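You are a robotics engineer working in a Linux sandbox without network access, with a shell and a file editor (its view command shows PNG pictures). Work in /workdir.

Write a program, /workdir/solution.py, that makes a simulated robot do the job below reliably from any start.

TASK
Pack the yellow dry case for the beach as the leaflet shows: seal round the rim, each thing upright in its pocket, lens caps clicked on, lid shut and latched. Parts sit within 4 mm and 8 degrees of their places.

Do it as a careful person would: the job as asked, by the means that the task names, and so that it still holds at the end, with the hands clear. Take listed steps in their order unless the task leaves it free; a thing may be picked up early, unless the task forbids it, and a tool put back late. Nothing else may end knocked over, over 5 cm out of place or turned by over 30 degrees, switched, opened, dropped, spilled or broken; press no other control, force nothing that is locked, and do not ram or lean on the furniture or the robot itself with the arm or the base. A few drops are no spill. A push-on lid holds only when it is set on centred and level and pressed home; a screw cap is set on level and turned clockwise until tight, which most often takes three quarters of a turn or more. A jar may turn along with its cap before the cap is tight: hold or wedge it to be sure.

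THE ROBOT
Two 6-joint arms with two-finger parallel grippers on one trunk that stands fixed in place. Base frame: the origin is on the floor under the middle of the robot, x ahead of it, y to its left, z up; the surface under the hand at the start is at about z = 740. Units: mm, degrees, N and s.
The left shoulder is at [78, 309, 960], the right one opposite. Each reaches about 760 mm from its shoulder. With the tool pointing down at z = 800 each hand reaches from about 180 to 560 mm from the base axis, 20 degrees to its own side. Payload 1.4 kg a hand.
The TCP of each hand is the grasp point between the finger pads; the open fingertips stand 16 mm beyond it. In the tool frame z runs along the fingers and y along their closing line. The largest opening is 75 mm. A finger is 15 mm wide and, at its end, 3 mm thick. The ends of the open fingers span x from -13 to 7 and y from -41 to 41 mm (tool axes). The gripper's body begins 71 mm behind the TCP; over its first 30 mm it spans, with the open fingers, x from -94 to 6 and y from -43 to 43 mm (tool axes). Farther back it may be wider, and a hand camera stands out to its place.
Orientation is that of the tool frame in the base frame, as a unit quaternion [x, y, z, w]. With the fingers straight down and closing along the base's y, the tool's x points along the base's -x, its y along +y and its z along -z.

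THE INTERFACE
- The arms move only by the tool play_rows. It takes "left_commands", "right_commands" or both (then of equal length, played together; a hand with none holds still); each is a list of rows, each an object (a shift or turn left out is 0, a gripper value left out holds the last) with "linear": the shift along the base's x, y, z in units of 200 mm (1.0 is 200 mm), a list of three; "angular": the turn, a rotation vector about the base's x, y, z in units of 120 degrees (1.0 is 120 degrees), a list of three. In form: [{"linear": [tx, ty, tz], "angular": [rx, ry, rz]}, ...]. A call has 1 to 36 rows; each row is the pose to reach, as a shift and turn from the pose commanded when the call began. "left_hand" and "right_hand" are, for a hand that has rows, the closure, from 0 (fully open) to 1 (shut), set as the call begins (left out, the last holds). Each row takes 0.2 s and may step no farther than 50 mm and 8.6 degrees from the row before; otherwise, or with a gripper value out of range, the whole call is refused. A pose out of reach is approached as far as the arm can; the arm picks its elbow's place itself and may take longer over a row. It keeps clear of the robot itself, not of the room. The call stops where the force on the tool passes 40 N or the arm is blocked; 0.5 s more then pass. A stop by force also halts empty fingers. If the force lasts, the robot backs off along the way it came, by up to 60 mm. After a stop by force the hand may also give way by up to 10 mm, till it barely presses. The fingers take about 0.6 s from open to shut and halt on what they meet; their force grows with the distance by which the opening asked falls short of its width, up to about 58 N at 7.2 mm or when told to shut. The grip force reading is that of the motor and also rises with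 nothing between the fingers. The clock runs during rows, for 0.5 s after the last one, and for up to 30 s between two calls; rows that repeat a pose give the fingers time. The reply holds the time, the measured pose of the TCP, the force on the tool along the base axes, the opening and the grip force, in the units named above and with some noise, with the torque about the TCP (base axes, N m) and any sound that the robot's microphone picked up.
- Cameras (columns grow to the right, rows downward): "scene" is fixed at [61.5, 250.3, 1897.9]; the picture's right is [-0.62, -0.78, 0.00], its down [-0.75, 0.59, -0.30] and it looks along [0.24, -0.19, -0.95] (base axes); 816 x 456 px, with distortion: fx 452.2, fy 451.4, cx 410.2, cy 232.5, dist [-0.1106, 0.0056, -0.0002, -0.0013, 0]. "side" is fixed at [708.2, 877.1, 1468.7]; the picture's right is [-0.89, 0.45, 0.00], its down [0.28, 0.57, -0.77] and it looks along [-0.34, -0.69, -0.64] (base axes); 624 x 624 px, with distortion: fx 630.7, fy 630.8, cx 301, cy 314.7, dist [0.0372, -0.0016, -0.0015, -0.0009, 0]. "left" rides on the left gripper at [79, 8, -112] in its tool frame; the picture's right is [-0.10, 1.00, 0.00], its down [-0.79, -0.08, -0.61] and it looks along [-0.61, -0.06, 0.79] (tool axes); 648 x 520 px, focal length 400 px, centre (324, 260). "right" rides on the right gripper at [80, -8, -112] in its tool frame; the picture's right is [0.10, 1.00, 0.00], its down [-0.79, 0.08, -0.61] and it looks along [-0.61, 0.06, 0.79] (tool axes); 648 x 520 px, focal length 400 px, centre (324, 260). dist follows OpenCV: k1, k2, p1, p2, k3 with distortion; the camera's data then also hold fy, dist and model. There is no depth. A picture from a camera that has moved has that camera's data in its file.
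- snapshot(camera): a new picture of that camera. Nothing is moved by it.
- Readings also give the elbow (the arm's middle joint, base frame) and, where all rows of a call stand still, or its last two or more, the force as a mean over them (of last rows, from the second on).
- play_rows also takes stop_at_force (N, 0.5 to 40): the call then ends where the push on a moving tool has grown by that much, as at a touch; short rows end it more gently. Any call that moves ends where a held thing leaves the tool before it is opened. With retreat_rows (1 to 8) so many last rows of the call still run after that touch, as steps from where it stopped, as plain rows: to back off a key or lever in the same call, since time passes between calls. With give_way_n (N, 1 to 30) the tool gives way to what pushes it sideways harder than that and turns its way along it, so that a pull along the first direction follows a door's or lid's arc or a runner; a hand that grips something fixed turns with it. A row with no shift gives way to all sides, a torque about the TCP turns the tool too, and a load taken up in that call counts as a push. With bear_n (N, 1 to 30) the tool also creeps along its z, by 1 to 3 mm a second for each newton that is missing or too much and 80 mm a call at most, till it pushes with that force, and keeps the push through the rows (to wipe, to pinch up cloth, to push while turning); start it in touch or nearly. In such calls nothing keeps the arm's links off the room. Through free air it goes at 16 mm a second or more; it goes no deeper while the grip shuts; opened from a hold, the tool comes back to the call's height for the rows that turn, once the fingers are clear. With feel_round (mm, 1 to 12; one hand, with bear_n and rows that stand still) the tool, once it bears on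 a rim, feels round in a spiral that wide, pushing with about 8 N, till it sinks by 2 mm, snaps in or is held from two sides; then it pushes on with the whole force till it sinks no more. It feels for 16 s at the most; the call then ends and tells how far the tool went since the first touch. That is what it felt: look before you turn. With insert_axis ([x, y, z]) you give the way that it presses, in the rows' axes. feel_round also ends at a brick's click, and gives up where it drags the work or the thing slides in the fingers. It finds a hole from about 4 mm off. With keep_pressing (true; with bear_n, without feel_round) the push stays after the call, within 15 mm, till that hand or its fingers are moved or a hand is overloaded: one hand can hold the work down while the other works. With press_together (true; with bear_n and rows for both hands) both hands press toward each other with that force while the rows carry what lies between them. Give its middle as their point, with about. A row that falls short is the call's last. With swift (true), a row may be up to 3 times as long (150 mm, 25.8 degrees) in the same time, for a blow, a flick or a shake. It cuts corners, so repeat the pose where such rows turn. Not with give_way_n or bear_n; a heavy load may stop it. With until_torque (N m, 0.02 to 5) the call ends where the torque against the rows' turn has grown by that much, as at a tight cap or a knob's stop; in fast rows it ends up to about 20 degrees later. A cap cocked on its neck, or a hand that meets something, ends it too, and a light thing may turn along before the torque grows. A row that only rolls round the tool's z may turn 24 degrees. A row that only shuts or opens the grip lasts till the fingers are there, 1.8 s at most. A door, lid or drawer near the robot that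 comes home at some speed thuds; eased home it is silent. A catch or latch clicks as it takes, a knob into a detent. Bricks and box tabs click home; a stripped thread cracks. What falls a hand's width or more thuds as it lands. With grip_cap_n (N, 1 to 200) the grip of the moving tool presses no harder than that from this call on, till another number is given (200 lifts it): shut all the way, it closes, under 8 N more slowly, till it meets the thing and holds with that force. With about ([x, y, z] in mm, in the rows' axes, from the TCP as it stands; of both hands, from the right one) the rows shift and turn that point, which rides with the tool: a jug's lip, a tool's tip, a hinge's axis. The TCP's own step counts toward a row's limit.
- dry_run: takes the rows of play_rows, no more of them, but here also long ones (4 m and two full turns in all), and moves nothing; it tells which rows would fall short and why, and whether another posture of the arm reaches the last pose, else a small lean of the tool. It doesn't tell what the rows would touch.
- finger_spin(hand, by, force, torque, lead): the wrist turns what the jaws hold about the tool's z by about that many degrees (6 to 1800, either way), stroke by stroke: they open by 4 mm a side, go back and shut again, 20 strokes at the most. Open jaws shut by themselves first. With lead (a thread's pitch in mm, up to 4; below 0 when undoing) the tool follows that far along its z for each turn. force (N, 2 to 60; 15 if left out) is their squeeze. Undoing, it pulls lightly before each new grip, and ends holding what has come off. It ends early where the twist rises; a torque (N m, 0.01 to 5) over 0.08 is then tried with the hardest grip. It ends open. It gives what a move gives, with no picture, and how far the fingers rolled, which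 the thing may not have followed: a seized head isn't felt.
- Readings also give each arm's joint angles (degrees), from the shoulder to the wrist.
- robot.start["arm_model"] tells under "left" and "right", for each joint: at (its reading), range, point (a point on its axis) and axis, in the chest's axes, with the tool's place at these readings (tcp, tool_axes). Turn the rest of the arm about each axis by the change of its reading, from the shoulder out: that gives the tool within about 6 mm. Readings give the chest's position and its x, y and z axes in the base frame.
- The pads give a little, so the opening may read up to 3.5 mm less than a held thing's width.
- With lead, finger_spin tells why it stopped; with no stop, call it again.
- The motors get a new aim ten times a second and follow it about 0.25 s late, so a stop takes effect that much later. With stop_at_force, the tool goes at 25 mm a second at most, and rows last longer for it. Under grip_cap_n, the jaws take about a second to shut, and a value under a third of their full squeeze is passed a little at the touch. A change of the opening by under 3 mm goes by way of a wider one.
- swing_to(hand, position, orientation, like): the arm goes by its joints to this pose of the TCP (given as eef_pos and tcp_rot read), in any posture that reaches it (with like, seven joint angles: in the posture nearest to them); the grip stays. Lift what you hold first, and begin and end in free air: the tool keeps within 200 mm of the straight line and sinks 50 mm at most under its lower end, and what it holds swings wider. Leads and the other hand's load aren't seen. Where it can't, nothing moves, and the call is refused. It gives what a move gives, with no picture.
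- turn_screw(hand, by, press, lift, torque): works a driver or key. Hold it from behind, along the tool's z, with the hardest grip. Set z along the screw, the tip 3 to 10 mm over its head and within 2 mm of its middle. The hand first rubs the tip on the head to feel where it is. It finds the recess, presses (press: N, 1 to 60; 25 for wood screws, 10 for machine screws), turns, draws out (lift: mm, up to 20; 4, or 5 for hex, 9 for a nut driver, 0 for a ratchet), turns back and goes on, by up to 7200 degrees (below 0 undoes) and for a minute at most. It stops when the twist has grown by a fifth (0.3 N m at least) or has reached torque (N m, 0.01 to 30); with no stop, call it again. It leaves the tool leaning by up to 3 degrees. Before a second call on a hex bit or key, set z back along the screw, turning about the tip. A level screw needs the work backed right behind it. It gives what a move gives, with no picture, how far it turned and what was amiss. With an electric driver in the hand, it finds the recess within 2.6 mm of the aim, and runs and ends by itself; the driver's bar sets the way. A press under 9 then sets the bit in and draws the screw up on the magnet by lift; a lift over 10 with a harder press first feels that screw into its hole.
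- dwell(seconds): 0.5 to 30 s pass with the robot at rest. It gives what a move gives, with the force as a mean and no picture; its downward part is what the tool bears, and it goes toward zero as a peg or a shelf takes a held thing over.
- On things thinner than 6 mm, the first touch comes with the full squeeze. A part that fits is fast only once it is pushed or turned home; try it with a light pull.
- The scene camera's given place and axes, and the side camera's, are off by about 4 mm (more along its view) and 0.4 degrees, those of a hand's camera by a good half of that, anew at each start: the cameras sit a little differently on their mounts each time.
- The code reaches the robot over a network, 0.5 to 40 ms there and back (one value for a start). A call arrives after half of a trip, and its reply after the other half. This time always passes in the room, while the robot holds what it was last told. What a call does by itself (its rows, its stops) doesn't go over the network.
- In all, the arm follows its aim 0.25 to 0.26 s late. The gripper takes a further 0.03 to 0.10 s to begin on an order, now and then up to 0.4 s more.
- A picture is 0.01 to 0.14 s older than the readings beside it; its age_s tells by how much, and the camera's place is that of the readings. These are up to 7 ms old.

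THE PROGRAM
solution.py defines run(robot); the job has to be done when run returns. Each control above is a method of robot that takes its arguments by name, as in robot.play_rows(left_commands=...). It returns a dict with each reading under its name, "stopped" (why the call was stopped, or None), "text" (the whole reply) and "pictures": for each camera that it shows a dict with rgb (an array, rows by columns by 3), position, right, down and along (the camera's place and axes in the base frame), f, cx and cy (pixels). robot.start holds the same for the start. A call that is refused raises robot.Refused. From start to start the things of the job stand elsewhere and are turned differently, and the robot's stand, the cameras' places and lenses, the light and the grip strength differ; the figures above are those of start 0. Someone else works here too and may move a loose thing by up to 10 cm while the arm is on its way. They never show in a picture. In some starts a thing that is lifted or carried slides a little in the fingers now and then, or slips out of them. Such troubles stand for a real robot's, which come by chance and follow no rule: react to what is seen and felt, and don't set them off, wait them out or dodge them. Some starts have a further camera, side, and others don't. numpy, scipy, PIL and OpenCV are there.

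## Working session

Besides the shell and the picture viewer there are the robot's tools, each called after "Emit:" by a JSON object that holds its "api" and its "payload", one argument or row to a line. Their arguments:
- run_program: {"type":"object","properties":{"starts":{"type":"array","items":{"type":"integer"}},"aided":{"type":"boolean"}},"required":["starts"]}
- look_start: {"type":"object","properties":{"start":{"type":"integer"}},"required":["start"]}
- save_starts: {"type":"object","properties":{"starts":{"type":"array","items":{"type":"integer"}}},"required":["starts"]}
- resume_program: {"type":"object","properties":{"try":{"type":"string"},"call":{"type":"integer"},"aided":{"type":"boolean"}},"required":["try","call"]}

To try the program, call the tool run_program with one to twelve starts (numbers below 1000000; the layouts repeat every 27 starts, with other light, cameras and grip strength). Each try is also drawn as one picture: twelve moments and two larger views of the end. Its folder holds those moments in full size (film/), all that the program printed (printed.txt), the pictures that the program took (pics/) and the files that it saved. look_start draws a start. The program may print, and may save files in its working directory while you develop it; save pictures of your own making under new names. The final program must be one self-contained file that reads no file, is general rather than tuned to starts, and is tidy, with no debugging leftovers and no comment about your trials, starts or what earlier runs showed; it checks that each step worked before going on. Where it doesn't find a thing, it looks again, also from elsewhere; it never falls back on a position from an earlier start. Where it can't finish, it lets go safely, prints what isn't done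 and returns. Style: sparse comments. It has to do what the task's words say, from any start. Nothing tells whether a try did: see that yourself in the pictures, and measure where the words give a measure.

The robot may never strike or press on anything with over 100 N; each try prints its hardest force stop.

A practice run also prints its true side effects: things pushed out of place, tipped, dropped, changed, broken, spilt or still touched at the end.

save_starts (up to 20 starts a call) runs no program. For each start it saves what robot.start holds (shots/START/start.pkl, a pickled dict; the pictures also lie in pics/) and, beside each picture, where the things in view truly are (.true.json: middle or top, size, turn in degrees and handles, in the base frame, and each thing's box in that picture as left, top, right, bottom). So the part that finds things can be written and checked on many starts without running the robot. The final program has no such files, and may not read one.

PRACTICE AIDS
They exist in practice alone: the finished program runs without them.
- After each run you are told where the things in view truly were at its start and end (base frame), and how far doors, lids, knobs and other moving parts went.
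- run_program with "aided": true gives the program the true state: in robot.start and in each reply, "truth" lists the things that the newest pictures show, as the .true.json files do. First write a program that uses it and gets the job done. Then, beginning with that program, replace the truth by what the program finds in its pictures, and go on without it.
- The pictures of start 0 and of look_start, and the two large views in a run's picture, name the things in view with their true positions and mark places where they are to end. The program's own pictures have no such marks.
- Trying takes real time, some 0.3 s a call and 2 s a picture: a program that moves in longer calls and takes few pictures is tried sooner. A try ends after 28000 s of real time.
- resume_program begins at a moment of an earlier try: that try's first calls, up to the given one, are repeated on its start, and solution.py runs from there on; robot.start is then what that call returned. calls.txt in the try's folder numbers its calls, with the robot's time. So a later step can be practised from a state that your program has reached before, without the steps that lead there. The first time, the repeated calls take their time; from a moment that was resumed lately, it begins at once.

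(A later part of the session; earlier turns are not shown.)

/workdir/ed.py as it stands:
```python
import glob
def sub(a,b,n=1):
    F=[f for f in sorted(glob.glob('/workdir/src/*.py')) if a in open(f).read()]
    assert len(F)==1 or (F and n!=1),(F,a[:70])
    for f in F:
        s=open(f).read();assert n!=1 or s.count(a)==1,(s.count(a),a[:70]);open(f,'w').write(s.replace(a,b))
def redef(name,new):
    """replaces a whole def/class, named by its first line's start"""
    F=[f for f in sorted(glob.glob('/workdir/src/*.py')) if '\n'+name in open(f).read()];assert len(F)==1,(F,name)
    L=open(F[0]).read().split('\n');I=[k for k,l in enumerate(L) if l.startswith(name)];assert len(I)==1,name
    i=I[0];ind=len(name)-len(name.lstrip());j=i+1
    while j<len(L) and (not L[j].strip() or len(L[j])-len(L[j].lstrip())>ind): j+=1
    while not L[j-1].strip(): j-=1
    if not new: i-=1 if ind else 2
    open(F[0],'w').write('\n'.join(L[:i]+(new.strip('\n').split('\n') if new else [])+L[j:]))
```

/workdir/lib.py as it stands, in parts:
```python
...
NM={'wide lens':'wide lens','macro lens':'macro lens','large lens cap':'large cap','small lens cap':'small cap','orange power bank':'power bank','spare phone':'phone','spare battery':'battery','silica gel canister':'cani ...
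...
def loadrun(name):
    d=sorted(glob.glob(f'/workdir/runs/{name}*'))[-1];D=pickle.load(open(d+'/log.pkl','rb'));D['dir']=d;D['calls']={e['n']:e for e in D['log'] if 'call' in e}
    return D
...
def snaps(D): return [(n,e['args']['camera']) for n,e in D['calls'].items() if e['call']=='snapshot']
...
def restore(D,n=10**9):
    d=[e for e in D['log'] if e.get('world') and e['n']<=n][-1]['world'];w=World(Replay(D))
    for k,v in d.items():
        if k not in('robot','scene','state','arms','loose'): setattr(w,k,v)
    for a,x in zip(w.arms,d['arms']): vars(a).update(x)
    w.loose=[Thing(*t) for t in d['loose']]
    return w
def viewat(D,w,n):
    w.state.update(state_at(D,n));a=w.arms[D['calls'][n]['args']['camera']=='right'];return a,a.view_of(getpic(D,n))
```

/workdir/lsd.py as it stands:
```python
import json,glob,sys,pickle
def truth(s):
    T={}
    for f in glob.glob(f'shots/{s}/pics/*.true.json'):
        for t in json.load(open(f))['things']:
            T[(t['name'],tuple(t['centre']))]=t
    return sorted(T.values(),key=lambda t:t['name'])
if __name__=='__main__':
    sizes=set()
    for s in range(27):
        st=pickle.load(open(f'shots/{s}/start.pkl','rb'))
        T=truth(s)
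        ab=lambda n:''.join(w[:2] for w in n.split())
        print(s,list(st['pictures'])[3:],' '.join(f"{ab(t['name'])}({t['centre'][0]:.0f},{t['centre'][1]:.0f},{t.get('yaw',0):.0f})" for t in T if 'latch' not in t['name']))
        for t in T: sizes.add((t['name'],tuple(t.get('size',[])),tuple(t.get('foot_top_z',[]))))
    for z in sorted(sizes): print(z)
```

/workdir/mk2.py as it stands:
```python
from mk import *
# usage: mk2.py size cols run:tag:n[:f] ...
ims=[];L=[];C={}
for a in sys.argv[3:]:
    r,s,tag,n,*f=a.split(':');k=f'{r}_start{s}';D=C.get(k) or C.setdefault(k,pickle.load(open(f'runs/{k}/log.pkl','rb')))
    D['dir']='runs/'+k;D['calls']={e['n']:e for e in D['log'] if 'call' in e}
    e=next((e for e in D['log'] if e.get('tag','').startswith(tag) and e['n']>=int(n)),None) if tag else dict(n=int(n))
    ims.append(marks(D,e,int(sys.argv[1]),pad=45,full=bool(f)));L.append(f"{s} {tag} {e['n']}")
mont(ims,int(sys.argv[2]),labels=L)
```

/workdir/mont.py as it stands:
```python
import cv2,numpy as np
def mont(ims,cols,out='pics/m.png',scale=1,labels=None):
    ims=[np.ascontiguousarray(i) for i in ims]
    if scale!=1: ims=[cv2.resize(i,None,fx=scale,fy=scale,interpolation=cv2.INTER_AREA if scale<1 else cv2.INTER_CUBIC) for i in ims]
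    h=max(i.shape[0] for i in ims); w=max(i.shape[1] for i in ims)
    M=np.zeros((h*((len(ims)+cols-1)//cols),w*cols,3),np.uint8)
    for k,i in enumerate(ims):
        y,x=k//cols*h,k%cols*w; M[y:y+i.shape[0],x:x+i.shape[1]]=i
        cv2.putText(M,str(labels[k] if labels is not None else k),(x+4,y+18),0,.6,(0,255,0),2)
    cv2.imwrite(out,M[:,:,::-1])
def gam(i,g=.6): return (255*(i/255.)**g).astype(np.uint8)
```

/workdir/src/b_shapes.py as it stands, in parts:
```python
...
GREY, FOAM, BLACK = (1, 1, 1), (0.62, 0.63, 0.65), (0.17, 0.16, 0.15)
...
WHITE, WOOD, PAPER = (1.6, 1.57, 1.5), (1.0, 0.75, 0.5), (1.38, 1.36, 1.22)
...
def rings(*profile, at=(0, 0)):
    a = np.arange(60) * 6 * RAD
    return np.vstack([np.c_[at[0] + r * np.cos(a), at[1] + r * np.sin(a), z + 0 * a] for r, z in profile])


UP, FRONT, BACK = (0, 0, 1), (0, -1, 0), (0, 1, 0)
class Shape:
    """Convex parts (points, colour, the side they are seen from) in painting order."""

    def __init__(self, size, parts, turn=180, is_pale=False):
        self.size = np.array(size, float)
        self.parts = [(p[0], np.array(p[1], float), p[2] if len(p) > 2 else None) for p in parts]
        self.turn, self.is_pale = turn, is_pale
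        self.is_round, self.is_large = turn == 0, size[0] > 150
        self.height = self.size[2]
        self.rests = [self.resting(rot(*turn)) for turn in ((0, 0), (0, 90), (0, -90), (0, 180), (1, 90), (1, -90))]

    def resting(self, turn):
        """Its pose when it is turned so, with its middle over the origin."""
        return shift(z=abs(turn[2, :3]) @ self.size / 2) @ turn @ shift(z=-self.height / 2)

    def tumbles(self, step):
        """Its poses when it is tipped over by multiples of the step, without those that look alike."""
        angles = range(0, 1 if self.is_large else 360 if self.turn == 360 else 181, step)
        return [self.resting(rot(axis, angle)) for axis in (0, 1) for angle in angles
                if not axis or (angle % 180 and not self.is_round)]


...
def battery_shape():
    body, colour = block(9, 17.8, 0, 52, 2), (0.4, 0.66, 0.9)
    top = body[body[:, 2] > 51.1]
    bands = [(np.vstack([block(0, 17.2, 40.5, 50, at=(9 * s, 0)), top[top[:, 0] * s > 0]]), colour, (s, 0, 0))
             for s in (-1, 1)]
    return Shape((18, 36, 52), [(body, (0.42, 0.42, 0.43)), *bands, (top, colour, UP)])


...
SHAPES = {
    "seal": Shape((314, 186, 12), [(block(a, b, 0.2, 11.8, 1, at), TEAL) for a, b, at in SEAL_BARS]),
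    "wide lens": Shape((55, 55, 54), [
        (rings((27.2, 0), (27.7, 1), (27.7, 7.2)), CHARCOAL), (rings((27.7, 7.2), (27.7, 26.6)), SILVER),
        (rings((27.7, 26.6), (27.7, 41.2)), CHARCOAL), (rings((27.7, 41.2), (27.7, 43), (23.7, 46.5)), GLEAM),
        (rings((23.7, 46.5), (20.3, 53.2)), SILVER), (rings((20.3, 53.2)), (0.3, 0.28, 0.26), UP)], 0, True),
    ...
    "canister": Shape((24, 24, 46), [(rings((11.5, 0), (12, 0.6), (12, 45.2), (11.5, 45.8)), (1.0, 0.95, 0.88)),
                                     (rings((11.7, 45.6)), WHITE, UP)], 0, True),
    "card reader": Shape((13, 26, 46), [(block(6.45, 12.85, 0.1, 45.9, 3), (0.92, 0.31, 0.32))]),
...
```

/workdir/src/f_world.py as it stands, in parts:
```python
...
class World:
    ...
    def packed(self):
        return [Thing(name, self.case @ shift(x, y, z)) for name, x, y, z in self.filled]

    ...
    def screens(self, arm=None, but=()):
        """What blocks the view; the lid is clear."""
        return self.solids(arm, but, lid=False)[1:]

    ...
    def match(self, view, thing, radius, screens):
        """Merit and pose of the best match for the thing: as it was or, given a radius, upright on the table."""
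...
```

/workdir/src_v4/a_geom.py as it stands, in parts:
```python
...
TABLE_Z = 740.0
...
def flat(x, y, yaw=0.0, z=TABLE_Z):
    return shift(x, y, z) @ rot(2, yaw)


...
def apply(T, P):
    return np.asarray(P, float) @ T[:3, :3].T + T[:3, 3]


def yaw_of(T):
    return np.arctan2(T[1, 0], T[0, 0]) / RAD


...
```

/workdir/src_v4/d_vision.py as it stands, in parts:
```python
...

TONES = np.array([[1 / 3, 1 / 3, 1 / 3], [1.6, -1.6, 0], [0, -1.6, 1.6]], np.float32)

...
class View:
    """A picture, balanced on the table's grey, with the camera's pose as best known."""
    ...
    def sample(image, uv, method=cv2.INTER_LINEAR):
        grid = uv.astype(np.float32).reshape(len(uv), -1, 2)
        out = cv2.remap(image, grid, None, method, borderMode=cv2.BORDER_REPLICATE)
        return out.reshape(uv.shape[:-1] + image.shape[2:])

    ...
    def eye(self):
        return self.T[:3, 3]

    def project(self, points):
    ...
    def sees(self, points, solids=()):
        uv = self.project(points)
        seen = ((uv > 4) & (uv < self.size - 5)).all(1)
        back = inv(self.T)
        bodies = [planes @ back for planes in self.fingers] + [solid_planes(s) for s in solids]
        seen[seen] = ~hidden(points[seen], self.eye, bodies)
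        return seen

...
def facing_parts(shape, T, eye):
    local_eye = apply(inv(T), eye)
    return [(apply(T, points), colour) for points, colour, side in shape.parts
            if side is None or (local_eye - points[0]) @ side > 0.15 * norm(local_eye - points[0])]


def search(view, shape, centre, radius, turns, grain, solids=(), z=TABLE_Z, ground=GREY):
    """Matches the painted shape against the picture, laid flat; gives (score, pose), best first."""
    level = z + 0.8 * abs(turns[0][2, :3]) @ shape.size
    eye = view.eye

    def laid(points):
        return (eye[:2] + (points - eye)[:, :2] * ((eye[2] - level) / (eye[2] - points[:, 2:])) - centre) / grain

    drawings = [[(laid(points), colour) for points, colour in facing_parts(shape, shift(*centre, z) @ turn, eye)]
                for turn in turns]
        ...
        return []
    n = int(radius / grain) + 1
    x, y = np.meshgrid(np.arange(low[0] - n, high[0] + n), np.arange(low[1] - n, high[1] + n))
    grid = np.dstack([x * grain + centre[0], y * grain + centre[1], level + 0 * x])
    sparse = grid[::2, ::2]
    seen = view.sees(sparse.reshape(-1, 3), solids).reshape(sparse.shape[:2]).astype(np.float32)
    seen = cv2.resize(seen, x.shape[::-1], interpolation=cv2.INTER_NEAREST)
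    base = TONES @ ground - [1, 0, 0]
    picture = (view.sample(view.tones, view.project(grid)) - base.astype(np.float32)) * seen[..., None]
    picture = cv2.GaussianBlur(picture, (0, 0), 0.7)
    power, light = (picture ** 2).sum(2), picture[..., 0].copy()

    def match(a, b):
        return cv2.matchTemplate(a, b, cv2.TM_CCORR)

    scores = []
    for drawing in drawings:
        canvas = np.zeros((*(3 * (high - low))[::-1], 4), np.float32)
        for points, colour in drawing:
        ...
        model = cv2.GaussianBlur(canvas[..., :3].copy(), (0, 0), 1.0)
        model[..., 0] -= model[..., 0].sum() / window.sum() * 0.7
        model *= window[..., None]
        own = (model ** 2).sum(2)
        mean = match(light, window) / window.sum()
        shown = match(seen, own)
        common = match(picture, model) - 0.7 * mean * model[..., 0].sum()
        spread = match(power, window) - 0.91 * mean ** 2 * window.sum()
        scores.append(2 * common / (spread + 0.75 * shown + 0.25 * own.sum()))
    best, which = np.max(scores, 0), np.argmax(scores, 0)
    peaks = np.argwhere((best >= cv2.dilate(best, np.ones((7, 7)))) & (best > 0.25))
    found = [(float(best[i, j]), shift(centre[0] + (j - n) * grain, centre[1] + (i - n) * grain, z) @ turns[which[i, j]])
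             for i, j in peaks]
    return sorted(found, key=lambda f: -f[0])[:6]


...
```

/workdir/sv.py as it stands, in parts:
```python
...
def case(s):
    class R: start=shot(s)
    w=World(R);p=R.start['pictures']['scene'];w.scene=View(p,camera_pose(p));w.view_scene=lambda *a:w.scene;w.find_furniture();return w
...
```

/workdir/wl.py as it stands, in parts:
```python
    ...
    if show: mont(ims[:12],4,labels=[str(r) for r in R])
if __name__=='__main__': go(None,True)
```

```bash
cd /workdir; cat > fb.py <<'E'
from lib import *
import lib
def episodes(pat='025*'):
    for d in sorted(glob.glob('runs/'+pat)):
        D=loadrun(d[5:]);L=[e for e in D['log'] if 'tag' in e];name=None
        for k,e in enumerate(L):
            if e['tag']=='plan' and e['name'] in SHAPES: name=e['name']
            if e['tag']!='changes': continue
            end=next((x for x in L[k+1:] if x['tag'] in('plan','SKIP')),L[-1]);N=[n for n,c in snaps(D) if c!='scene' and e['n']<n<=end['n']][:12]
            w=restore(D,e['n']);tr={}
            for n in N+[e['n']]:
                for t in D['calls'][n]['reply'].get('truth',[]):
                    if NM.get(t['name'])==name: tr[tuple(t['centre'])]=t
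            old=restore(D,[x for x in L[:k] if x['tag']=='plan'][-1]['n'])
            known=[t.centre for t in old.loose+old.packed() if t.name==name]
            t=max(tr.values(),key=lambda t:min(norm(c-t['centre']) for c in known)+t.get('tilt',0)/3,default=None)
            if t is None: continue
            ok=[x for x in L if e['n']<x['n']<=end['n'] and x['tag'] in('fallen',)]
            yield dict(run=d[5:],D=D,n=e['n'],name=name,true=t,N=N,end=end['tag'],changes=e['at'],last=ok[-1] if ok else None)
def crop(E,n,size=200,r=60):
    D=E['D'];w=restore(D,n);a,v=viewat(D,w,n);c=np.array([E['true']['centre']],float)
    if not v.sees(c)[0]: return None
    uv=v.project(c)[0];r=int(max(r,.7*SHAPES[E['name']].size.max())*400/norm(c-v.eye))+3
    return cv2.resize(gam(cv2.getRectSubPix(v.picture['rgb'],(2*r,2*r),tuple(uv)),.75),(size,size),interpolation=cv2.INTER_CUBIC)[::-1,::-1]
if __name__=='__main__':
    ims=[];Lb=[]
    for k,E in enumerate(episodes(sys.argv[1])):
        t=E['true'];print(k,E['run'][4:],E['n'],E['name'],t['centre'],'yaw',t.get('yaw'),'tilt',t.get('tilt'),E['end'],len(E['N']),'chg',[int(norm(np.subtract(c,t['centre'][:2]))) for c in E['changes']],*((E['last']['at']-t['centre'],E['last']['up']) if E['last'] and E['end']=='plan' else ()))
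        im=next((i for i in (crop(E,n,170) for n in E['N']) if i is not None),None)
        if im is not None: ims.append(im);Lb.append(f"{k} {E['end']}")
    print(t.keys())
    mont(ims,8,labels=Lb)
E
python3 - '025*' < fb.py
```

```text
0 start27 97 wide lens [409.0, 408.0, 767.0] yaw 60.0 tilt 0 plan 2 chg [13, 191] [-4.49  3.22 -0.31] [0.02 0.   1.  ]
1 start27 116 wide lens [410.0, 409.0, 767.0] yaw 57.0 tilt 0 plan 2 chg [] [-4.5   3.42 -0.19] [0.02 0.01 1.  ]
2 start27 166 macro lens [319.0, 289.0, 771.0] yaw 15.0 tilt 0 plan 1 chg [12, 97]
3 start27 215 large cap [462.0, 285.0, 746.0] yaw -125.0 tilt 180 plan 2 chg [5, 299] [-3.27  1.72 -2.43] [ 0.01 -0.01 -1.  ]
4 start27 581 card [395.0, -144.0, 741.0] yaw 96.0 tilt 90 plan 2 chg [8] [-2.06 -1.06  0.57] [0.01 1.   0.01]
5 start27 591 card [395.0, -144.0, 741.0] yaw 96.0 tilt 90 plan 2 chg [] [-2.1  -1.2   0.48] [0.01 1.   0.01]
6 start28 61 seal [557.0, 75.0, 804.0] yaw 100.0 tilt 7 SKIP 7 chg [222]
7 start28 122 macro lens [489.0, 136.0, 795.0] yaw 157.0 tilt 60 SKIP 7 chg [185, 20, 156]
8 start30 125 macro lens [368.0, 425.0, 771.0] yaw 177.0 tilt 0 plan 1 chg [10]
9 start30 200 small cap [362.0, 308.0, 746.0] yaw -131.0 tilt 180 plan 2 chg [12, 62] [-13.16   8.25   2.31] [-0.    0.01 -1.  ]
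10 start30 275 power bank [432.0, -204.0, 769.0] yaw -16.0 tilt 0 plan 1 chg [21]
11 start30 367 battery [469.0, 10.0, 758.0] yaw 61.0 tilt 90 plan 7 chg [7, 82] [-5.4   6.38 -0.2 ] [0.03 1.   0.01]
12 start32 172 small cap [413.0, 115.0, 782.0] yaw -17.0 tilt 0 plan 2 chg [15, 173] [-14.72  -8.62   1.65] [0.   0.01 1.  ]
13 start32 242 phone [601.0, -166.0, 779.0] yaw -111.0 tilt 0 plan 2 chg [] [-28.21 -20.26   1.25] [0.02 0.02 1.  ]
14 start32 256 phone [601.0, -166.0, 779.0] yaw -111.0 tilt 0 plan 3 chg [] [-31.13 -21.2   -5.05] [ 0.01 -0.19  0.98]
15 start32 260 phone [601.0, -166.0, 779.0] yaw -111.0 tilt 0 plan 2 chg [] [-31.13 -21.2   -5.05] [ 0.01 -0.19  0.98]
16 start32 270 phone [601.0, -166.0, 779.0] yaw -111.0 tilt 0 plan 3 chg [] [-31.17 -21.24  -5.54] [ 0.   -0.2   0.98]
17 start32 274 phone [601.0, -166.0, 779.0] yaw -111.0 tilt 0 plan 2 chg [] [-31.17 -21.24  -5.54] [ 0.   -0.2   0.98]
18 start32 301 phone [664.0, -183.0, 744.0] yaw -125.0 tilt 90 plan 2 chg [46] [-88.01  -3.4   -6.18] [ 0.   -0.2   0.98]
19 start32 311 phone [664.0, -183.0, 744.0] yaw -125.0 tilt 90 plan 3 chg [] [-89.7    4.38 -14.45] [-0.04 -0.15  0.99]
20 start32 315 phone [664.0, -183.0, 744.0] yaw -125.0 tilt 90 plan 2 chg [] [-89.7    4.38 -14.45] [-0.04 -0.15  0.99]
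21 start32 351 battery [286.0, 249.0, 749.0] yaw -162.0 tilt 90 SKIP 8 chg [9, 97]
22 start32 373 battery [286.0, 249.0, 749.0] yaw -162.0 tilt 90 plan 12 chg [] [ 119.38 -158.24   20.49] [0.16 0.09 0.98]
23 start32 400 battery [286.0, 249.0, 749.0] yaw -162.0 tilt 90 plan 3 chg [] [ 119.38 -158.24   20.49] [0.16 0.09 0.98]
24 start32 413 battery [286.0, 249.0, 749.0] yaw -162.0 tilt 90 plan 2 chg [] [ 119.86 -158.35   12.91] [0.07 0.09 0.99]
25 start32 434 battery [286.0, 249.0, 749.0] yaw -162.0 tilt 90 plan 1 chg [517]
26 start32 513 canister [421.0, -204.0, 752.0] yaw -119.0 tilt 90 SKIP 8 chg [26, 84]
27 start36 120 macro lens [492.0, 237.0, 795.0] yaw 17.0 tilt 58 SKIP 8 chg [14, 143]
28 start40 99 wide lens [355.0, 390.0, 767.0] yaw 76.0 tilt 0 plan 2 chg [7, 97] [-15.8   10.01   1.06] [ 0.02 -0.    1.  ]
29 start40 200 small cap [346.0, 268.0, 746.0] yaw -105.0 tilt 0 plan 1 chg [11, 103]
30 start40 381 canister [376.0, -201.0, 752.0] yaw -69.0 tilt 90 plan 2 chg [7, 161] [-9.54  4.68 18.7 ] [-0.15 -0.2   0.97]
31 start40 393 canister [376.0, -201.0, 752.0] yaw -69.0 tilt 90 plan 2 chg [] [-8.39 -1.98 21.56] [-0.28  0.08  0.96]
32 start40 405 canister [376.0, -201.0, 752.0] yaw -69.0 tilt 90 plan 3 chg [424] [-11.27  -0.41  21.22] [-0.15  0.01  0.99]
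33 start40 419 canister [376.0, -201.0, 752.0] yaw -69.0 tilt 90 plan 3 chg [424] [-8.42 -1.81 19.86] [-0.32  0.08  0.94]
34 start40 433 canister [376.0, -201.0, 752.0] yaw -69.0 tilt 90 plan 4 chg [424, 363] [-8.68 -2.06 20.72] [-0.3   0.08  0.95]
35 start40 457 canister [376.0, -201.0, 752.0] yaw -69.0 tilt 90 plan 5 chg [424, 332] [-7.99 -1.78 19.16] [-0.29  0.1   0.95]
36 start40 475 canister [376.0, -201.0, 752.0] yaw -69.0 tilt 90 plan 3 chg [424] [-8.6  -1.89 20.1 ] [-0.31  0.06  0.95]
37 start40 489 canister [376.0, -201.0, 752.0] yaw -69.0 tilt 90 plan 3 chg [424] [-9.49  0.17 17.63] [-0.18  0.03  0.98]
38 start40 503 canister [376.0, -201.0, 752.0] yaw -69.0 tilt 90 plan 3 chg [424] [-8.45  0.99 15.61] [-0.21 -0.    0.98]
39 start40 525 canister [376.0, -201.0, 752.0] yaw -69.0 tilt 90 plan 3 chg [424] [-8.03 -1.01 17.91] [-0.32  0.07  0.95]
40 start40 543 canister [376.0, -201.0, 752.0] yaw -69.0 tilt 90 SKIP 2 chg []
41 start40 619 card [436.0, -278.0, 741.0] yaw -74.0 tilt 90 plan 2 chg [14, 125] [1.28 8.7  3.58] [ 0.01  1.   -0.05]
42 start42 93 seal [641.0, 388.0, 746.0] yaw -29.0 tilt 0 plan 1 chg []
43 start42 221 large cap [423.0, 163.0, 746.0] yaw 5.0 tilt 180 plan 2 chg [6, 177] [-0.71  2.66  0.23] [ 0.01 -0.   -1.  ]
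44 start42 309 power bank [578.0, -370.0, 769.0] yaw -144.0 tilt 0 plan 1 chg [56]
45 start42 356 phone [519.0, -281.0, 774.0] yaw -101.0 tilt 67 plan 2 chg [10] [-0.45  2.15 -2.3 ] [0.01 0.92 0.38]
46 start42 449 battery [360.0, -56.0, 802.0] yaw -89.0 tilt 0 plan 2 chg [8, 147] [-2.04  1.93  1.76] [-0.01 -0.01  1.  ]
47 start43 59 seal [596.0, 443.0, 746.0] yaw -91.0 tilt 0 plan 1 chg [46]
48 start43 126 wide lens [564.0, 195.0, 793.0] yaw -164.0 tilt 29 plan 2 chg [12, 379] [ 5.91 -7.96  0.34] [-0.13 -0.44  0.89]
49 start43 324 battery [468.0, 8.0, 802.0] yaw 108.0 tilt 0 plan 2 chg [13, 206] [ 3.01 -5.22  0.3 ] [ 0.03 -0.03  1.  ]
50 start43 454 card reader [496.0, -236.0, 746.0] yaw 31.0 tilt 90 plan 2 chg [4, 190] [  0.06 -10.47  -1.85] [-1.    0.    0.01]
51 start44 55 seal [526.0, 565.0, 746.0] yaw 75.0 tilt 0 plan 1 chg [33]
52 start44 191 small cap [222.0, 263.0, 746.0] yaw -163.0 tilt 0 plan 1 chg [13]
53 start44 290 battery [434.0, 7.0, 749.0] yaw 118.0 tilt 90 SKIP 7 chg [24, 80]
54 start44 310 battery [434.0, 7.0, 749.0] yaw 118.0 tilt 90 SKIP 12 chg []
55 start44 339 battery [434.0, 7.0, 749.0] yaw 118.0 tilt 90 SKIP 7 chg [442, 368, 281]
56 start44 400 canister [394.0, -79.0, 12.0] yaw 125.0 tilt 90 plan 4 chg [76] [ 39.52 191.37 758.56] [ 0.17 -0.04  0.98]
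57 start44 422 canister [394.0, -79.0, 12.0] yaw 125.0 tilt 90 plan 5 chg [417, 322] [ 36.37 188.55 749.22] [0.02 0.15 0.99]
58 start44 464 card reader [480.0, -9.0, 746.0] yaw -163.0 tilt 90 plan 2 chg [13, 179] [6.04 9.63 0.78] [-1.  0.  0.]
59 start45 80 seal [599.0, 348.0, 746.0] yaw 86.0 tilt 0 plan 1 chg [41]
60 start45 140 wide lens [349.0, 414.0, 767.0] yaw -51.0 tilt 0 plan 2 chg [17, 94] [3.38 2.75 2.11] [0.02 0.02 1.  ]
61 start45 374 battery [334.0, -221.0, 749.0] yaw -45.0 tilt 90 plan 5 chg [21, 107] [155.9  200.69  22.8 ] [0.18 0.01 0.98]
62 start45 392 battery [334.0, -221.0, 749.0] yaw -45.0 tilt 90 plan 2 chg [] [160.03 197.58   5.31] [0.06 0.19 0.98]
63 start45 427 canister [490.0, -548.0, 752.0] yaw -107.0 tilt 90 SKIP 7 chg [19, 157]
64 start45 461 card reader [256.0, -474.0, 763.0] yaw 0.0 tilt 0 plan 1 chg [7]
65 start45 541 card [499.0, -209.0, 759.0] yaw -71.0 tilt 90 plan 2 chg [13] [-11.47 -15.32   0.66] [-0.02 -1.    0.03]
66 start47 206 wide lens [390.0, 127.0, 795.0] yaw -173.0 tilt 63 plan 2 chg [17, 389] [  9.25  11.54 -11.53] [ 0.22 -0.16  0.96]
67 start47 216 wide lens [390.0, 127.0, 795.0] yaw -173.0 tilt 63 plan 4 chg [] [ 10.56  13.66 -18.83] [ 0.2  -0.08  0.98]
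68 start47 230 wide lens [390.0, 127.0, 795.0] yaw -173.0 tilt 63 plan 2 chg [] [  9.94  11.24 -13.64] [ 0.38 -0.18  0.91]
69 start47 240 wide lens [390.0, 127.0, 795.0] yaw -173.0 tilt 63 plan 12 chg [] [ 241.63 -601.61  -12.82] [ 0.01  1.   -0.1 ]
70 start47 265 wide lens [390.0, 127.0, 795.0] yaw -173.0 tilt 63 plan 10 chg [] [ 241.63 -601.61  -12.82] [ 0.01  1.   -0.1 ]
dict_keys(['name', 'centre', 'size', 'yaw', 'tilt', 'foot_top_z'])
```

View /workdir/pics/m.png

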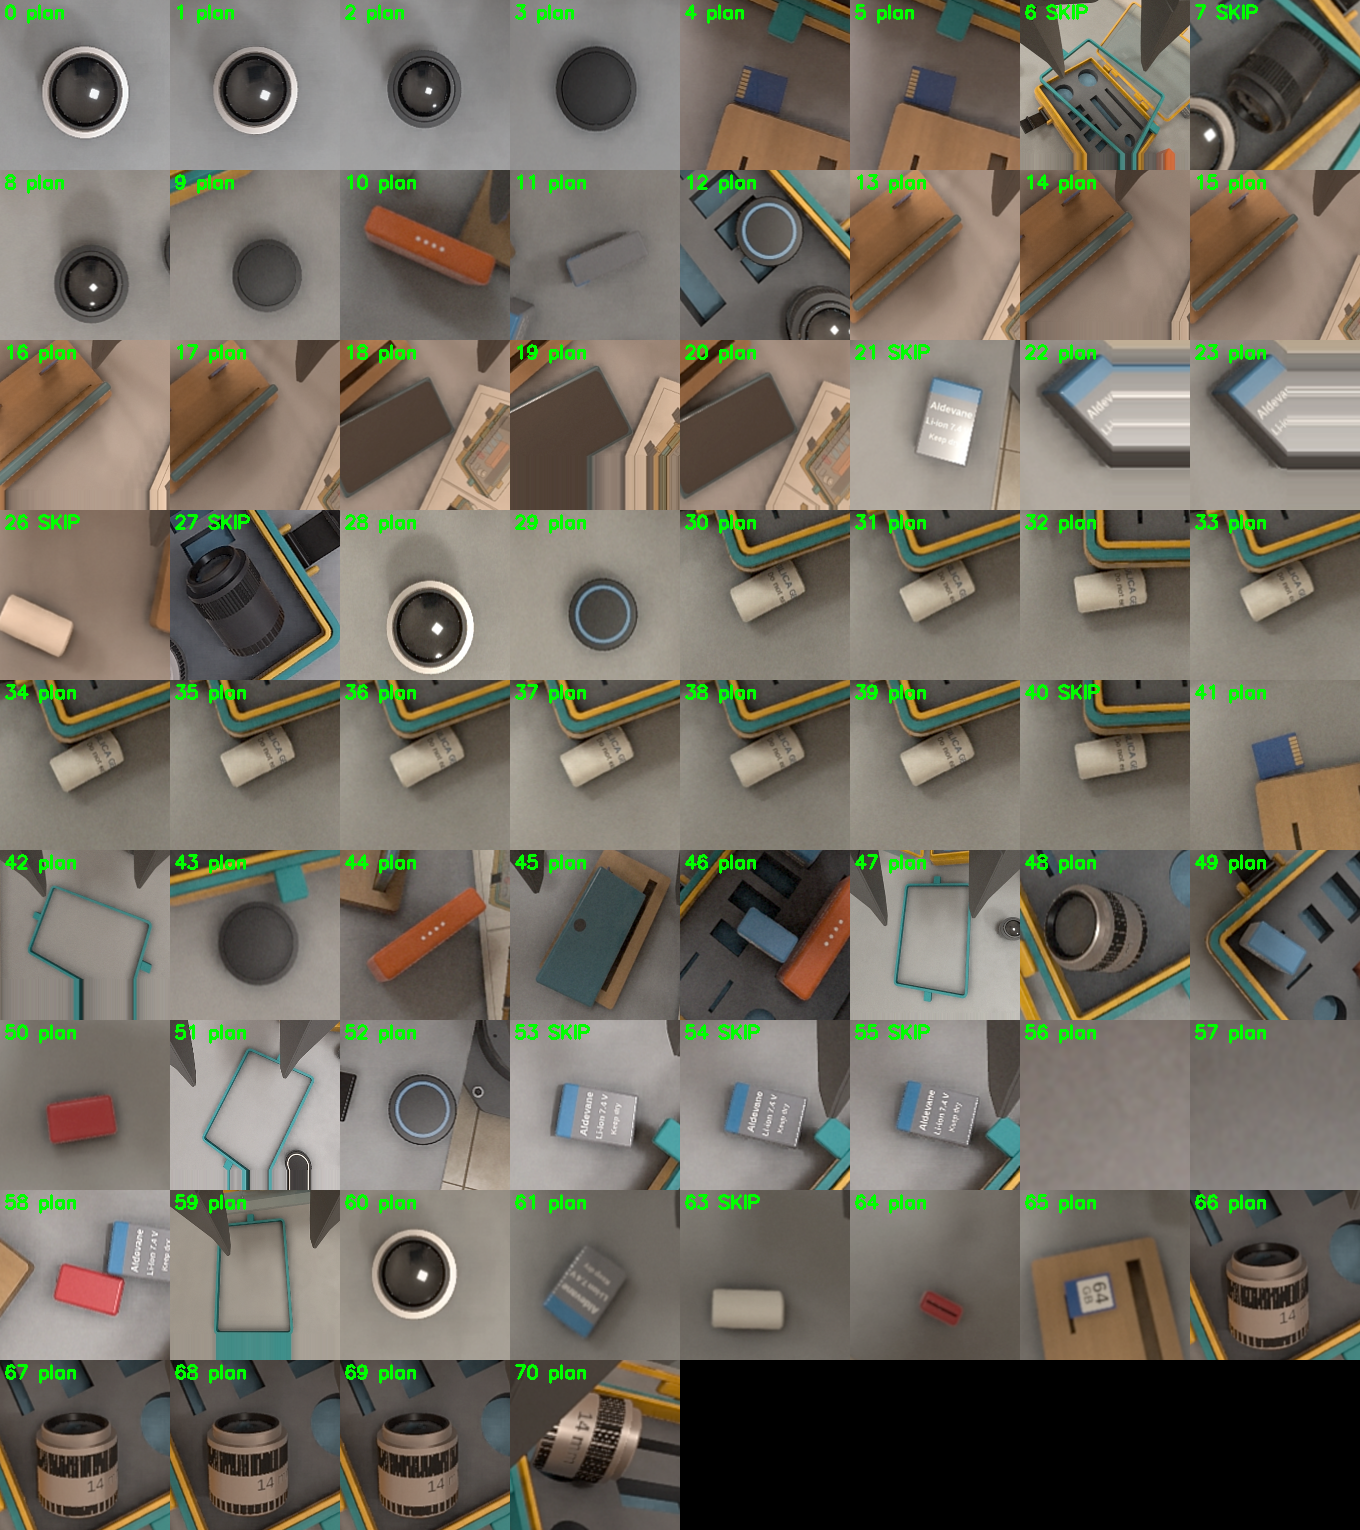

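```bash
cd /workdir; awk '$1>=228 && $1<=290' runs/025_start32/o.txt | cut -c1-150 | head -60; grep -h " slot " runs/025*/o.txt | awk '{print $NF}' | sort | tr '\n' ' '
```

```text
230 case d=[-0.5 0.9 -0.6 -0. 0.1 -0. ] q=0.89/339
230 inspect name=power bank qs=[87.7 96.5 98.4] high=1.5 q=0.88/91
230 ck 
232 plan name=phone hand=right cost=1.8 passes=0 tilt=35
234 slot d=[-5.7 3.7 5.5 0. 0.5 0.5] q=0.58/176
234 slot d=[-0.4 0. 0.1 0.1 0.2 -0. ] q=0.84/118
234 spot name=phone q=0.65/62
237 at grip miss=[-2.2 2. -7.9 -0.8 0.2 0.7]
237 SETBACK why=the fingers met something at the phone
240 ck 
242 changes at=[] odds=[]
244 spot name=phone radius=125 merit=0
244 guess name=phone scores=[77. 77. 76.9 74.4 74.4 71.6 71.6 71.4 70.9 70.4 90. ] merits=[181.4 153.4 113.5] q=0.91/76
246 fallen name=phone merits=[249.3 117.6 164.2] at=[572.8 -186.3 780.3] up=[0. 0. 1.] bedded=False q=0.68/141
246 spot name=canister radius=0 merit=1.72 q=0.86/47
248 plan name=phone hand=right cost=5.1 passes=0 tilt=35
250 slot d=[6.5 -9.3 -2.4 0. 0.1 -0.1] q=0.81/132
250 slot d=[0.7 0.3 0.5 -0.1 -0.1 0.2] q=0.70/150
250 spot name=phone q=0.50/59
250 elsewhere d=[-10.8 -3.2 -7.3 3. 8.4 0.9] room=24.2 slack=11.8
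252 plan name=phone hand=right cost=8.3 passes=0 tilt=35
254 slot d=[0.6 5.4 -0.2 -0. -0. -0.6] q=0.21/170
256 changes at=[] odds=[]
258 spot name=stand radius=125 merit=1.57 q=0.70/320
260 changes at=[] odds=[]
262 spot name=phone radius=125 merit=0
262 guess name=phone scores=[76.8 76. 75.9 74.2 71.3 71.3 71. 71. 70.7 70.5 90. ] merits=[165.1 151.3 135.1 131.6] q=0.75/93
264 fallen name=phone merits=[232. 114.3 198.8 160.1] at=[569.9 -187.2 773.9] up=[0. -0.2 1. ] bedded=False q=0.67/154
264 spot name=stand radius=0 merit=1.51 q=0.64/251
264 spot name=canister radius=0 merit=1.73 q=0.87/48
266 plan name=phone hand=right cost=11.1 passes=0 tilt=45
268 slot d=[0.2 -1.5 -0.2 0. -0. 4.2] q=0.36/115
270 changes at=[] odds=[]
272 spot name=stand radius=125 merit=1.53 q=0.66/319
272 spot name=canister radius=0 merit=1.63 q=0.82/56
274 changes at=[] odds=[]
276 spot name=phone radius=125 merit=0
276 guess name=phone scores=[76.9 75.7 75.5 73.6 73.1 71.2 71.1 70.5 70.3 70.1 90. ] merits=[164.4 131.6 119.6] q=0.74/96
278 fallen name=phone merits=[231. 61.8 151.7] at=[569.8 -187.2 773.5] up=[0. -0.2 1. ] bedded=False q=0.67/153
278 spot name=stand radius=0 merit=1.51 q=0.64/252
278 spot name=canister radius=0 merit=1.74 q=0.89/48
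280 plan name=phone hand=right cost=9.9 passes=1 tilt=30
282 slot d=[-0.4 1.5 -3. 0. 0.1 0.1] q=0.55/187
282 slot d=[0.1 -0.1 -0.3 -0. 0.1 -0. ] q=0.77/131
282 spot name=phone q=0.76/108
286 at grip miss=[0.4 0.2 1. -0.1 -0.3 0.3]
287 gripped width=8.5 slid=[0.8 0. -0.7 -0. 0. -0. ] force=50.7
290 held name=phone kept=0.88 slid=0.92 d=[0.3 1.3 -0.2 -1.7 -0.4 -0.7] wide=[2.5 -2.4 -6.8] q=0.87/72
290 FAULT k=0 of=6
q=0.12/121 q=0.21/170 q=0.36/115 q=0.55/187 q=0.58/176 q=0.69/263 q=0.69/263 q=0.70/150 q=0.77/131 q=0.77/260 q=0.78/81 q=0.80/135 q=0.80/97 q=0.81/131 q=0.81/132 q=0.81/132 q=0.81/174 q=0.81/231 q=0.82/227 q=0.82/240 q=0.83/205 q=0.83/227 q=0.84/118 q=0.85/205 q=0.85/226 q=0.86/132 q=0.86/132 q=0.86/219 q=0.87/117 q=0.87/216 q=0.90/140 q=0.91/131 q=0.97/82 q=0.97/89 q=0.98/95 
```

```bash
cd /workdir; python3 - 420 3 025:32:slot:234:f 025:32:spot:234:f 025:32:fallen:246:f 025:32:slot:254:f 025:32:slot:268:f 025:32:slot:282:f < mk2.py; cat > t.py <<'E'
from lib import *
D=loadrun('025_start32')
for n in (234,244,250,254,282):
    print(n,[(t['name'][:9],t['centre'],t['yaw'],t['tilt']) for t in D['calls'][n]['reply']['truth'] if NM.get(t['name']) in('phone','stand','case')])
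for n in range(233,241):
    r=D['calls'][n].get('reply',{});print(n,D['calls'][n]['call'],r.get('right_eef_pos'),r.get('right_wrist_force'),r.get('right_joint angles'),r.get('right_grip_width'))
w=restore(D,233);print(w.case[:3,3],yaw_of(w.case),w.leaflet[:3,3],yaw_of(w.leaflet),w.arms[1].errors)
E
python3 - < t.py
```

```text
234 [('dry case', [467.0, 100.0, 766.0], -90.0, 0), ('spare pho', [601.0, -167.0, 779.0], -111.0, 0), ('slotted b', [576.0, -158.0, 749.0], -111.0, 0)]
244 [('dry case', [467.0, 100.0, 766.0], -90.0, 0), ('spare pho', [601.0, -166.0, 779.0], -111.0, 0), ('slotted b', [576.0, -157.0, 749.0], -111.0, 0)]
250 [('dry case', [467.0, 100.0, 766.0], -90.0, 0), ('spare pho', [601.0, -166.0, 779.0], -111.0, 0), ('slotted b', [576.0, -157.0, 749.0], -111.0, 0)]
254 [('dry case', [467.0, 100.0, 766.0], -90.0, 0), ('spare pho', [603.0, -166.0, 779.0], -111.0, 3), ('slotted b', [576.0, -157.0, 749.0], -111.0, 0)]
282 [('dry case', [467.0, 100.0, 766.0], -90.0, 0), ('spare pho', [601.0, -166.0, 779.0], -111.0, 0), ('slotted b', [576.0, -157.0, 749.0], -111.0, 0)]
233 play_rows [604.9, -172.9, 883.7] [-7.0, -1.2, -0.8] [8.6, 46.4, 0.0, 66.4, 36.8, 63.1, -53.2] 45.5
234 snapshot None None None None
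235 play_rows [611.5, -165.2, 878.2] [-4.9, -1.7, -0.4] [9.1, 48.4, 0.0, 64.4, 36.3, 62.4, -53.3] 20.4
236 play_rows [616.2, -154.9, 849.1] [-7.2, -4.4, 13.7] [10.1, 51.4, 0.0, 65.9, 31.0, 62.7, -51.8] 20.7
237 play_rows [618.0, -154.2, 845.5] [-3.1, -8.7, 25.4] [9.8, 52.2, 0.0, 65.4, 30.7, 61.8, -51.4] 20.7
238 play_rows [618.5, -156.0, 850.7] [5.0, -2.4, 9.5] [9.7, 51.4, 0.0, 65.7, 30.7, 62.1, -51.3] 20.4
239 play_rows [618.2, -156.1, 850.7] [2.0, -2.4, 10.1] [9.7, 51.3, 0.0, 66.1, 30.3, 62.0, -51.3] 20.7
240 play_rows [611.0, -172.8, 902.4] [-0.1, 0.2, -1.8] [8.2, 46.5, 0.0, 62.5, 39.6, 61.9, -53.1] 20.4
[453.05  88.66 740.  ] -92.5351988582313 [ 688.81 -323.8   740.  ] -94.82396656400894 [-3.29  1.96 -0.65  9.5   2.58 -2.39 -0.02  0.12 -0.21]
```

View /workdir/pics/m.png

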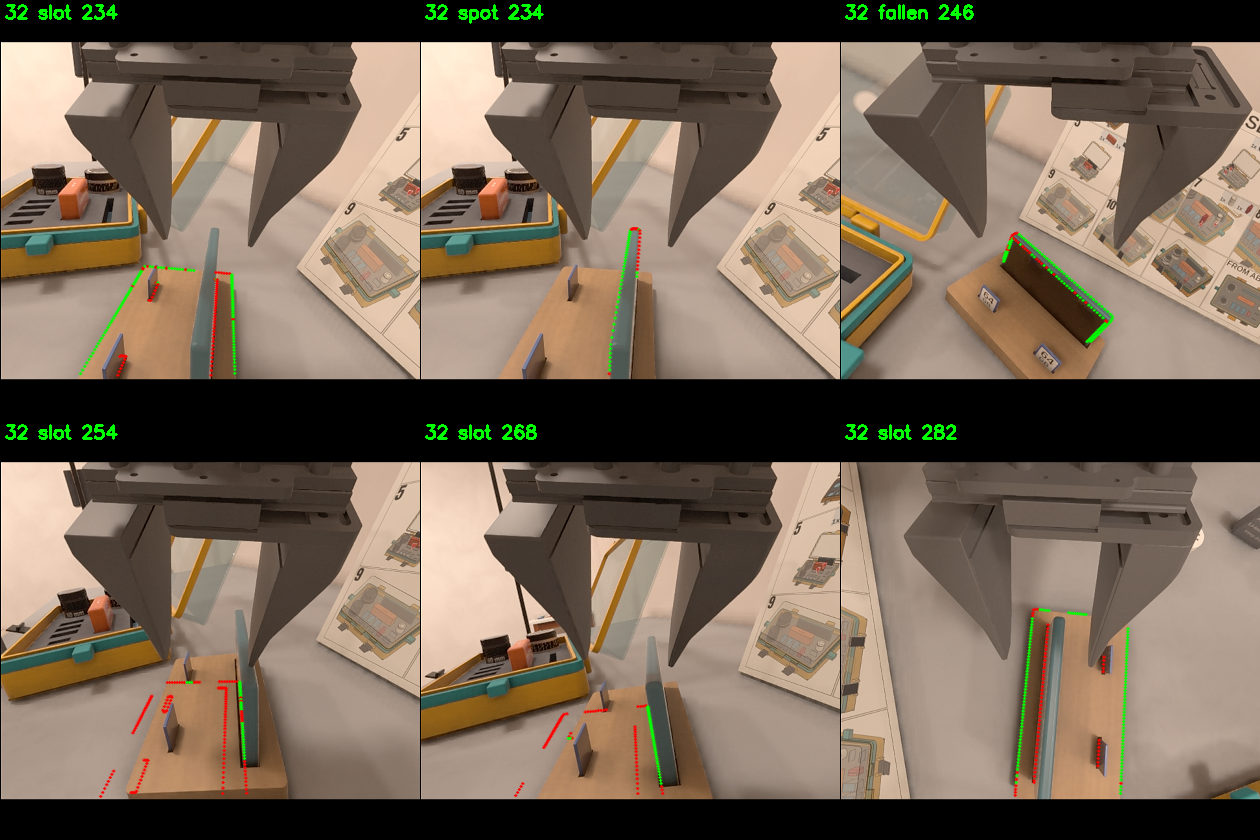

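```bash
cd /workdir; cat > t.py <<'E'
from fb import *
EP=list(episodes('025*'))+list(episodes('024_start6'))+list(episodes('024_start11'))+list(episodes('024_start19'))
for k,E in list(enumerate(EP))[71:]:
    t=E['true'];print(k,E['run'][4:],E['n'],E['name'],t['centre'],'yaw',t.get('yaw'),'tilt',t.get('tilt'),E['end'],len(E['N']))
for k in (4,11,18,21,26,30,41,45,50,53,58,61,63,65,7,27,66):
    E=EP[k];D=E['D'];out=[]
    for n in E['N'][:7]:
        w=restore(D,n);a,v=viewat(D,w,n);tc=[t for t in D['start']['truth'] if t['name']=='dry case'][0]
        c=apply(w.case@inv(flat(*tc['centre'][:2],tc['yaw'])),[E['true']['centre']])
        if v.sees(c)[0] and norm(c-v.eye)<400:
            g=np.mgrid[-6:7:2,-6:7:2,5:6].reshape(3,-1).T;out.append(np.median(View.sample(v.image,v.project(c+g)),0).round(1).tolist())
    print(k,E['name'],np.array(out).round(1).tolist()[:4])
E
python3 - < t.py | sed 's/\(\.[0-9]\)[0-9]*/\1/g'
```

```text
4 card [[0.3, 0.4, 0.6], [0.5, 0.6, 0.9]]
11 battery [[0.8, 0.8, 0.8], [0.5, 0.5, 0.5], [0.7, 0.7, 0.8], [0.7, 0.7, 0.7]]
18 phone [[0.4, 0.3, 0.3], [0.3, 0.3, 0.2]]
21 battery [[1.2, 1.2, 1.3], [0.8, 0.8, 0.8], [0.9, 0.9, 1.0], [1.5, 1.6, 1.6]]
26 canister [[1.3, 1.2, 1.2], [1.7, 1.6, 1.6], [1.7, 1.7, 1.7], [1.4, 1.3, 1.2]]
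30 canister [[0.9, 0.9, 0.8], [1.4, 1.3, 1.2]]
41 card [[0.3, 0.5, 0.8], [0.4, 0.5, 0.9]]
45 phone [[0.4, 0.6, 0.6], [0.4, 0.7, 0.7]]
50 card reader [[1.0, 0.3, 0.3], [1.0, 0.3, 0.3]]
53 battery [[1.0, 1.0, 1.0], [0.8, 0.8, 0.9], [0.8, 0.7, 0.7], [0.7, 0.7, 0.7]]
58 card reader [[1.4, 0.5, 0.5], [1.4, 0.4, 0.4]]
61 battery [[0.7, 0.7, 0.7], [0.9, 0.9, 0.9], [1.0, 1.0, 1.0], [0.9, 0.9, 0.9]]
63 canister [[1.5, 1.5, 1.4], [1.3, 1.3, 1.2], [1.6, 1.5, 1.5], [1.7, 1.7, 1.6]]
65 card [[1.3, 1.2, 1.2], [1.5, 1.4, 1.4]]
7 macro lens [[0.2, 0.2, 0.2], [0.3, 0.2, 0.3], [0.4, 0.4, 0.5], [0.2, 0.2, 0.2]]
27 macro lens [[0.2, 0.2, 0.2], [0.2, 0.2, 0.2], [0.2, 0.2, 0.2], [0.2, 0.2, 0.2]]
66 wide lens [[1.0, 0.8, 0.8], [0.2, 0.2, 0.2]]
```

```bash
cd /workdir; cat > t.py <<'E'
from ed import *
sub('''    """Convex parts (points, colour, the side they are seen from) in painting order."""

    def __init__(self, size, parts, turn=180, is_pale=False):''','''    """Convex parts (points, colour, the side they are seen from) in painting order.

    The turn is the one after which it looks the same; the sheen is how much paler its body looks when it lies.
    """

    def __init__(self, size, parts, turn=180, is_pale=False, sheen=0.0):''')
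sub("self.turn, self.is_pale = turn, is_pale","self.turn, self.is_pale, self.sheen = turn, is_pale, sheen")
sub("*bands, (top, colour, UP)])","*bands, (top, colour, UP)], sheen=0.33)")
sub("(rings((11.7, 45.6)), WHITE, UP)], 0, True),","(rings((11.7, 45.6)), WHITE, UP)], 0, True, 0.45),")
sub('''    local_eye = apply(inv(T), eye)
    return [(apply(T, points), colour) for points, colour, side in shape.parts
''','''    local_eye, sheen = apply(inv(T), eye), shape.sheen * (1 - T[2, 2] ** 2)
    return [(apply(T, points), colour + sheen * (k == 0)) for k, (points, colour, side) in enumerate(shape.parts)
''')
sub('''def search(view, shape, centre, radius, turns, grain, solids=(), z=TABLE_Z, ground=GREY):
    """Matches the painted shape against the picture, laid flat; gives (score, pose), best first."""''','''def edge_field(image, faint):
    """The direction of the edge at each pixel as a doubled angle, fading out where it is faint."""
    gx, gy = (cv2.Sobel(image, -1, *order) for order in ((1, 0), (0, 1)))
    xx, yy, xy = (np.einsum("ijk,ijk->ij", a, b) for a, b in ((gx, gx), (gy, gy), (gx, gy)))
    return np.dstack([xx - yy, 2 * xy]) / (xx + yy + np.float32(faint ** 2))[..., None]


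def search(view, shape, centre, radius, turns, grain, solids=(), z=TABLE_Z, ground=GREY, by_edges=0.0):
    """Matches the painted shape against the picture, laid flat; gives (score, pose), best first."""''')
sub('''    picture = (view.sample(view.tones, view.project(grid)) - base.astype(np.float32)) * seen[..., None]
    picture = cv2.GaussianBlur(picture, (0, 0), 0.7)
''','''    picture = view.sample(view.tones, view.project(grid)) - base.astype(np.float32)
    field = edge_field(cv2.GaussianBlur(picture, (0, 0), 0.7), FAINT) * seen[..., None]
    picture = cv2.GaussianBlur(picture * seen[..., None], (0, 0), 0.7)
''')
sub('''        scores.append(2 * common / (spread + 0.75 * shown + 0.25 * own.sum()))
''','''        score = 2 * common / (spread + 0.75 * shown + 0.25 * own.sum())
        if by_edges:
            edges = edge_field(canvas * np.float32([1, 1, 1, 0.5]), MFAINT)
            own = norm(edges, axis=2)
            score += by_edges * (match(field, edges) / (0.75 * match(seen, own) + 0.25 * own.sum()) - score)
        scores.append(score)
''')
sub("TONES = np.array","FAINT, MFAINT = 0.1, 1.2\nTONES = np.array")
E
python3 - < t.py; cat > fc.py <<'E'
from fb import *
EP=list(episodes('025*'));C=[]
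for k in (3,4,6,7,9,11,12,18,21,26,27,28,30,41,45,46,48,49,50,53,58,61,63,65,66):
    E=EP[k];D=E['D'];m=0
    for n in E['N'][:8]:
        w=restore(D,n);a,v=viewat(D,w,n);tc=[t for t in D['start']['truth'] if t['name']=='dry case'][0]
        c=apply(w.case@inv(flat(*tc['centre'][:2],tc['yaw'])),[E['true']['centre']])
        lost=[e for e in D['log'] if e.get('world') and e['n']<=E['n']];A,B=(x['world']['loose'] for x in lost[-2:])
        i=max((i for i,t in enumerate(w.loose) if t.name==E['name']),key=lambda i:min(norm(w.loose[i].T-T) for _,T in A))
        ray=c[0]-v.eye;uv=v.project(c)[0]
        pos=bool(v.sees(c,w.screens(a,[w.loose[i]])[1:3])[0] and norm(ray)<400 and (uv>50).all() and (uv<v.size-50).all())
        if not pos: d=v.T[:3,:3]@(0,-.28,.96);c=[v.eye+d*(760-v.eye[2])/d[2]]
        if (pos and m<3) or (not pos and norm(c[0]-v.eye-ray)>110): C.append((k,E['run'],n,i,pos,c[0],E['true']['tilt']));m+=pos
pickle.dump(C,open('/tmp/fc.pkl','wb'));print(len(C),sum(c[4] for c in C))
E
python3 - < fc.py
```

```text
69 58
```

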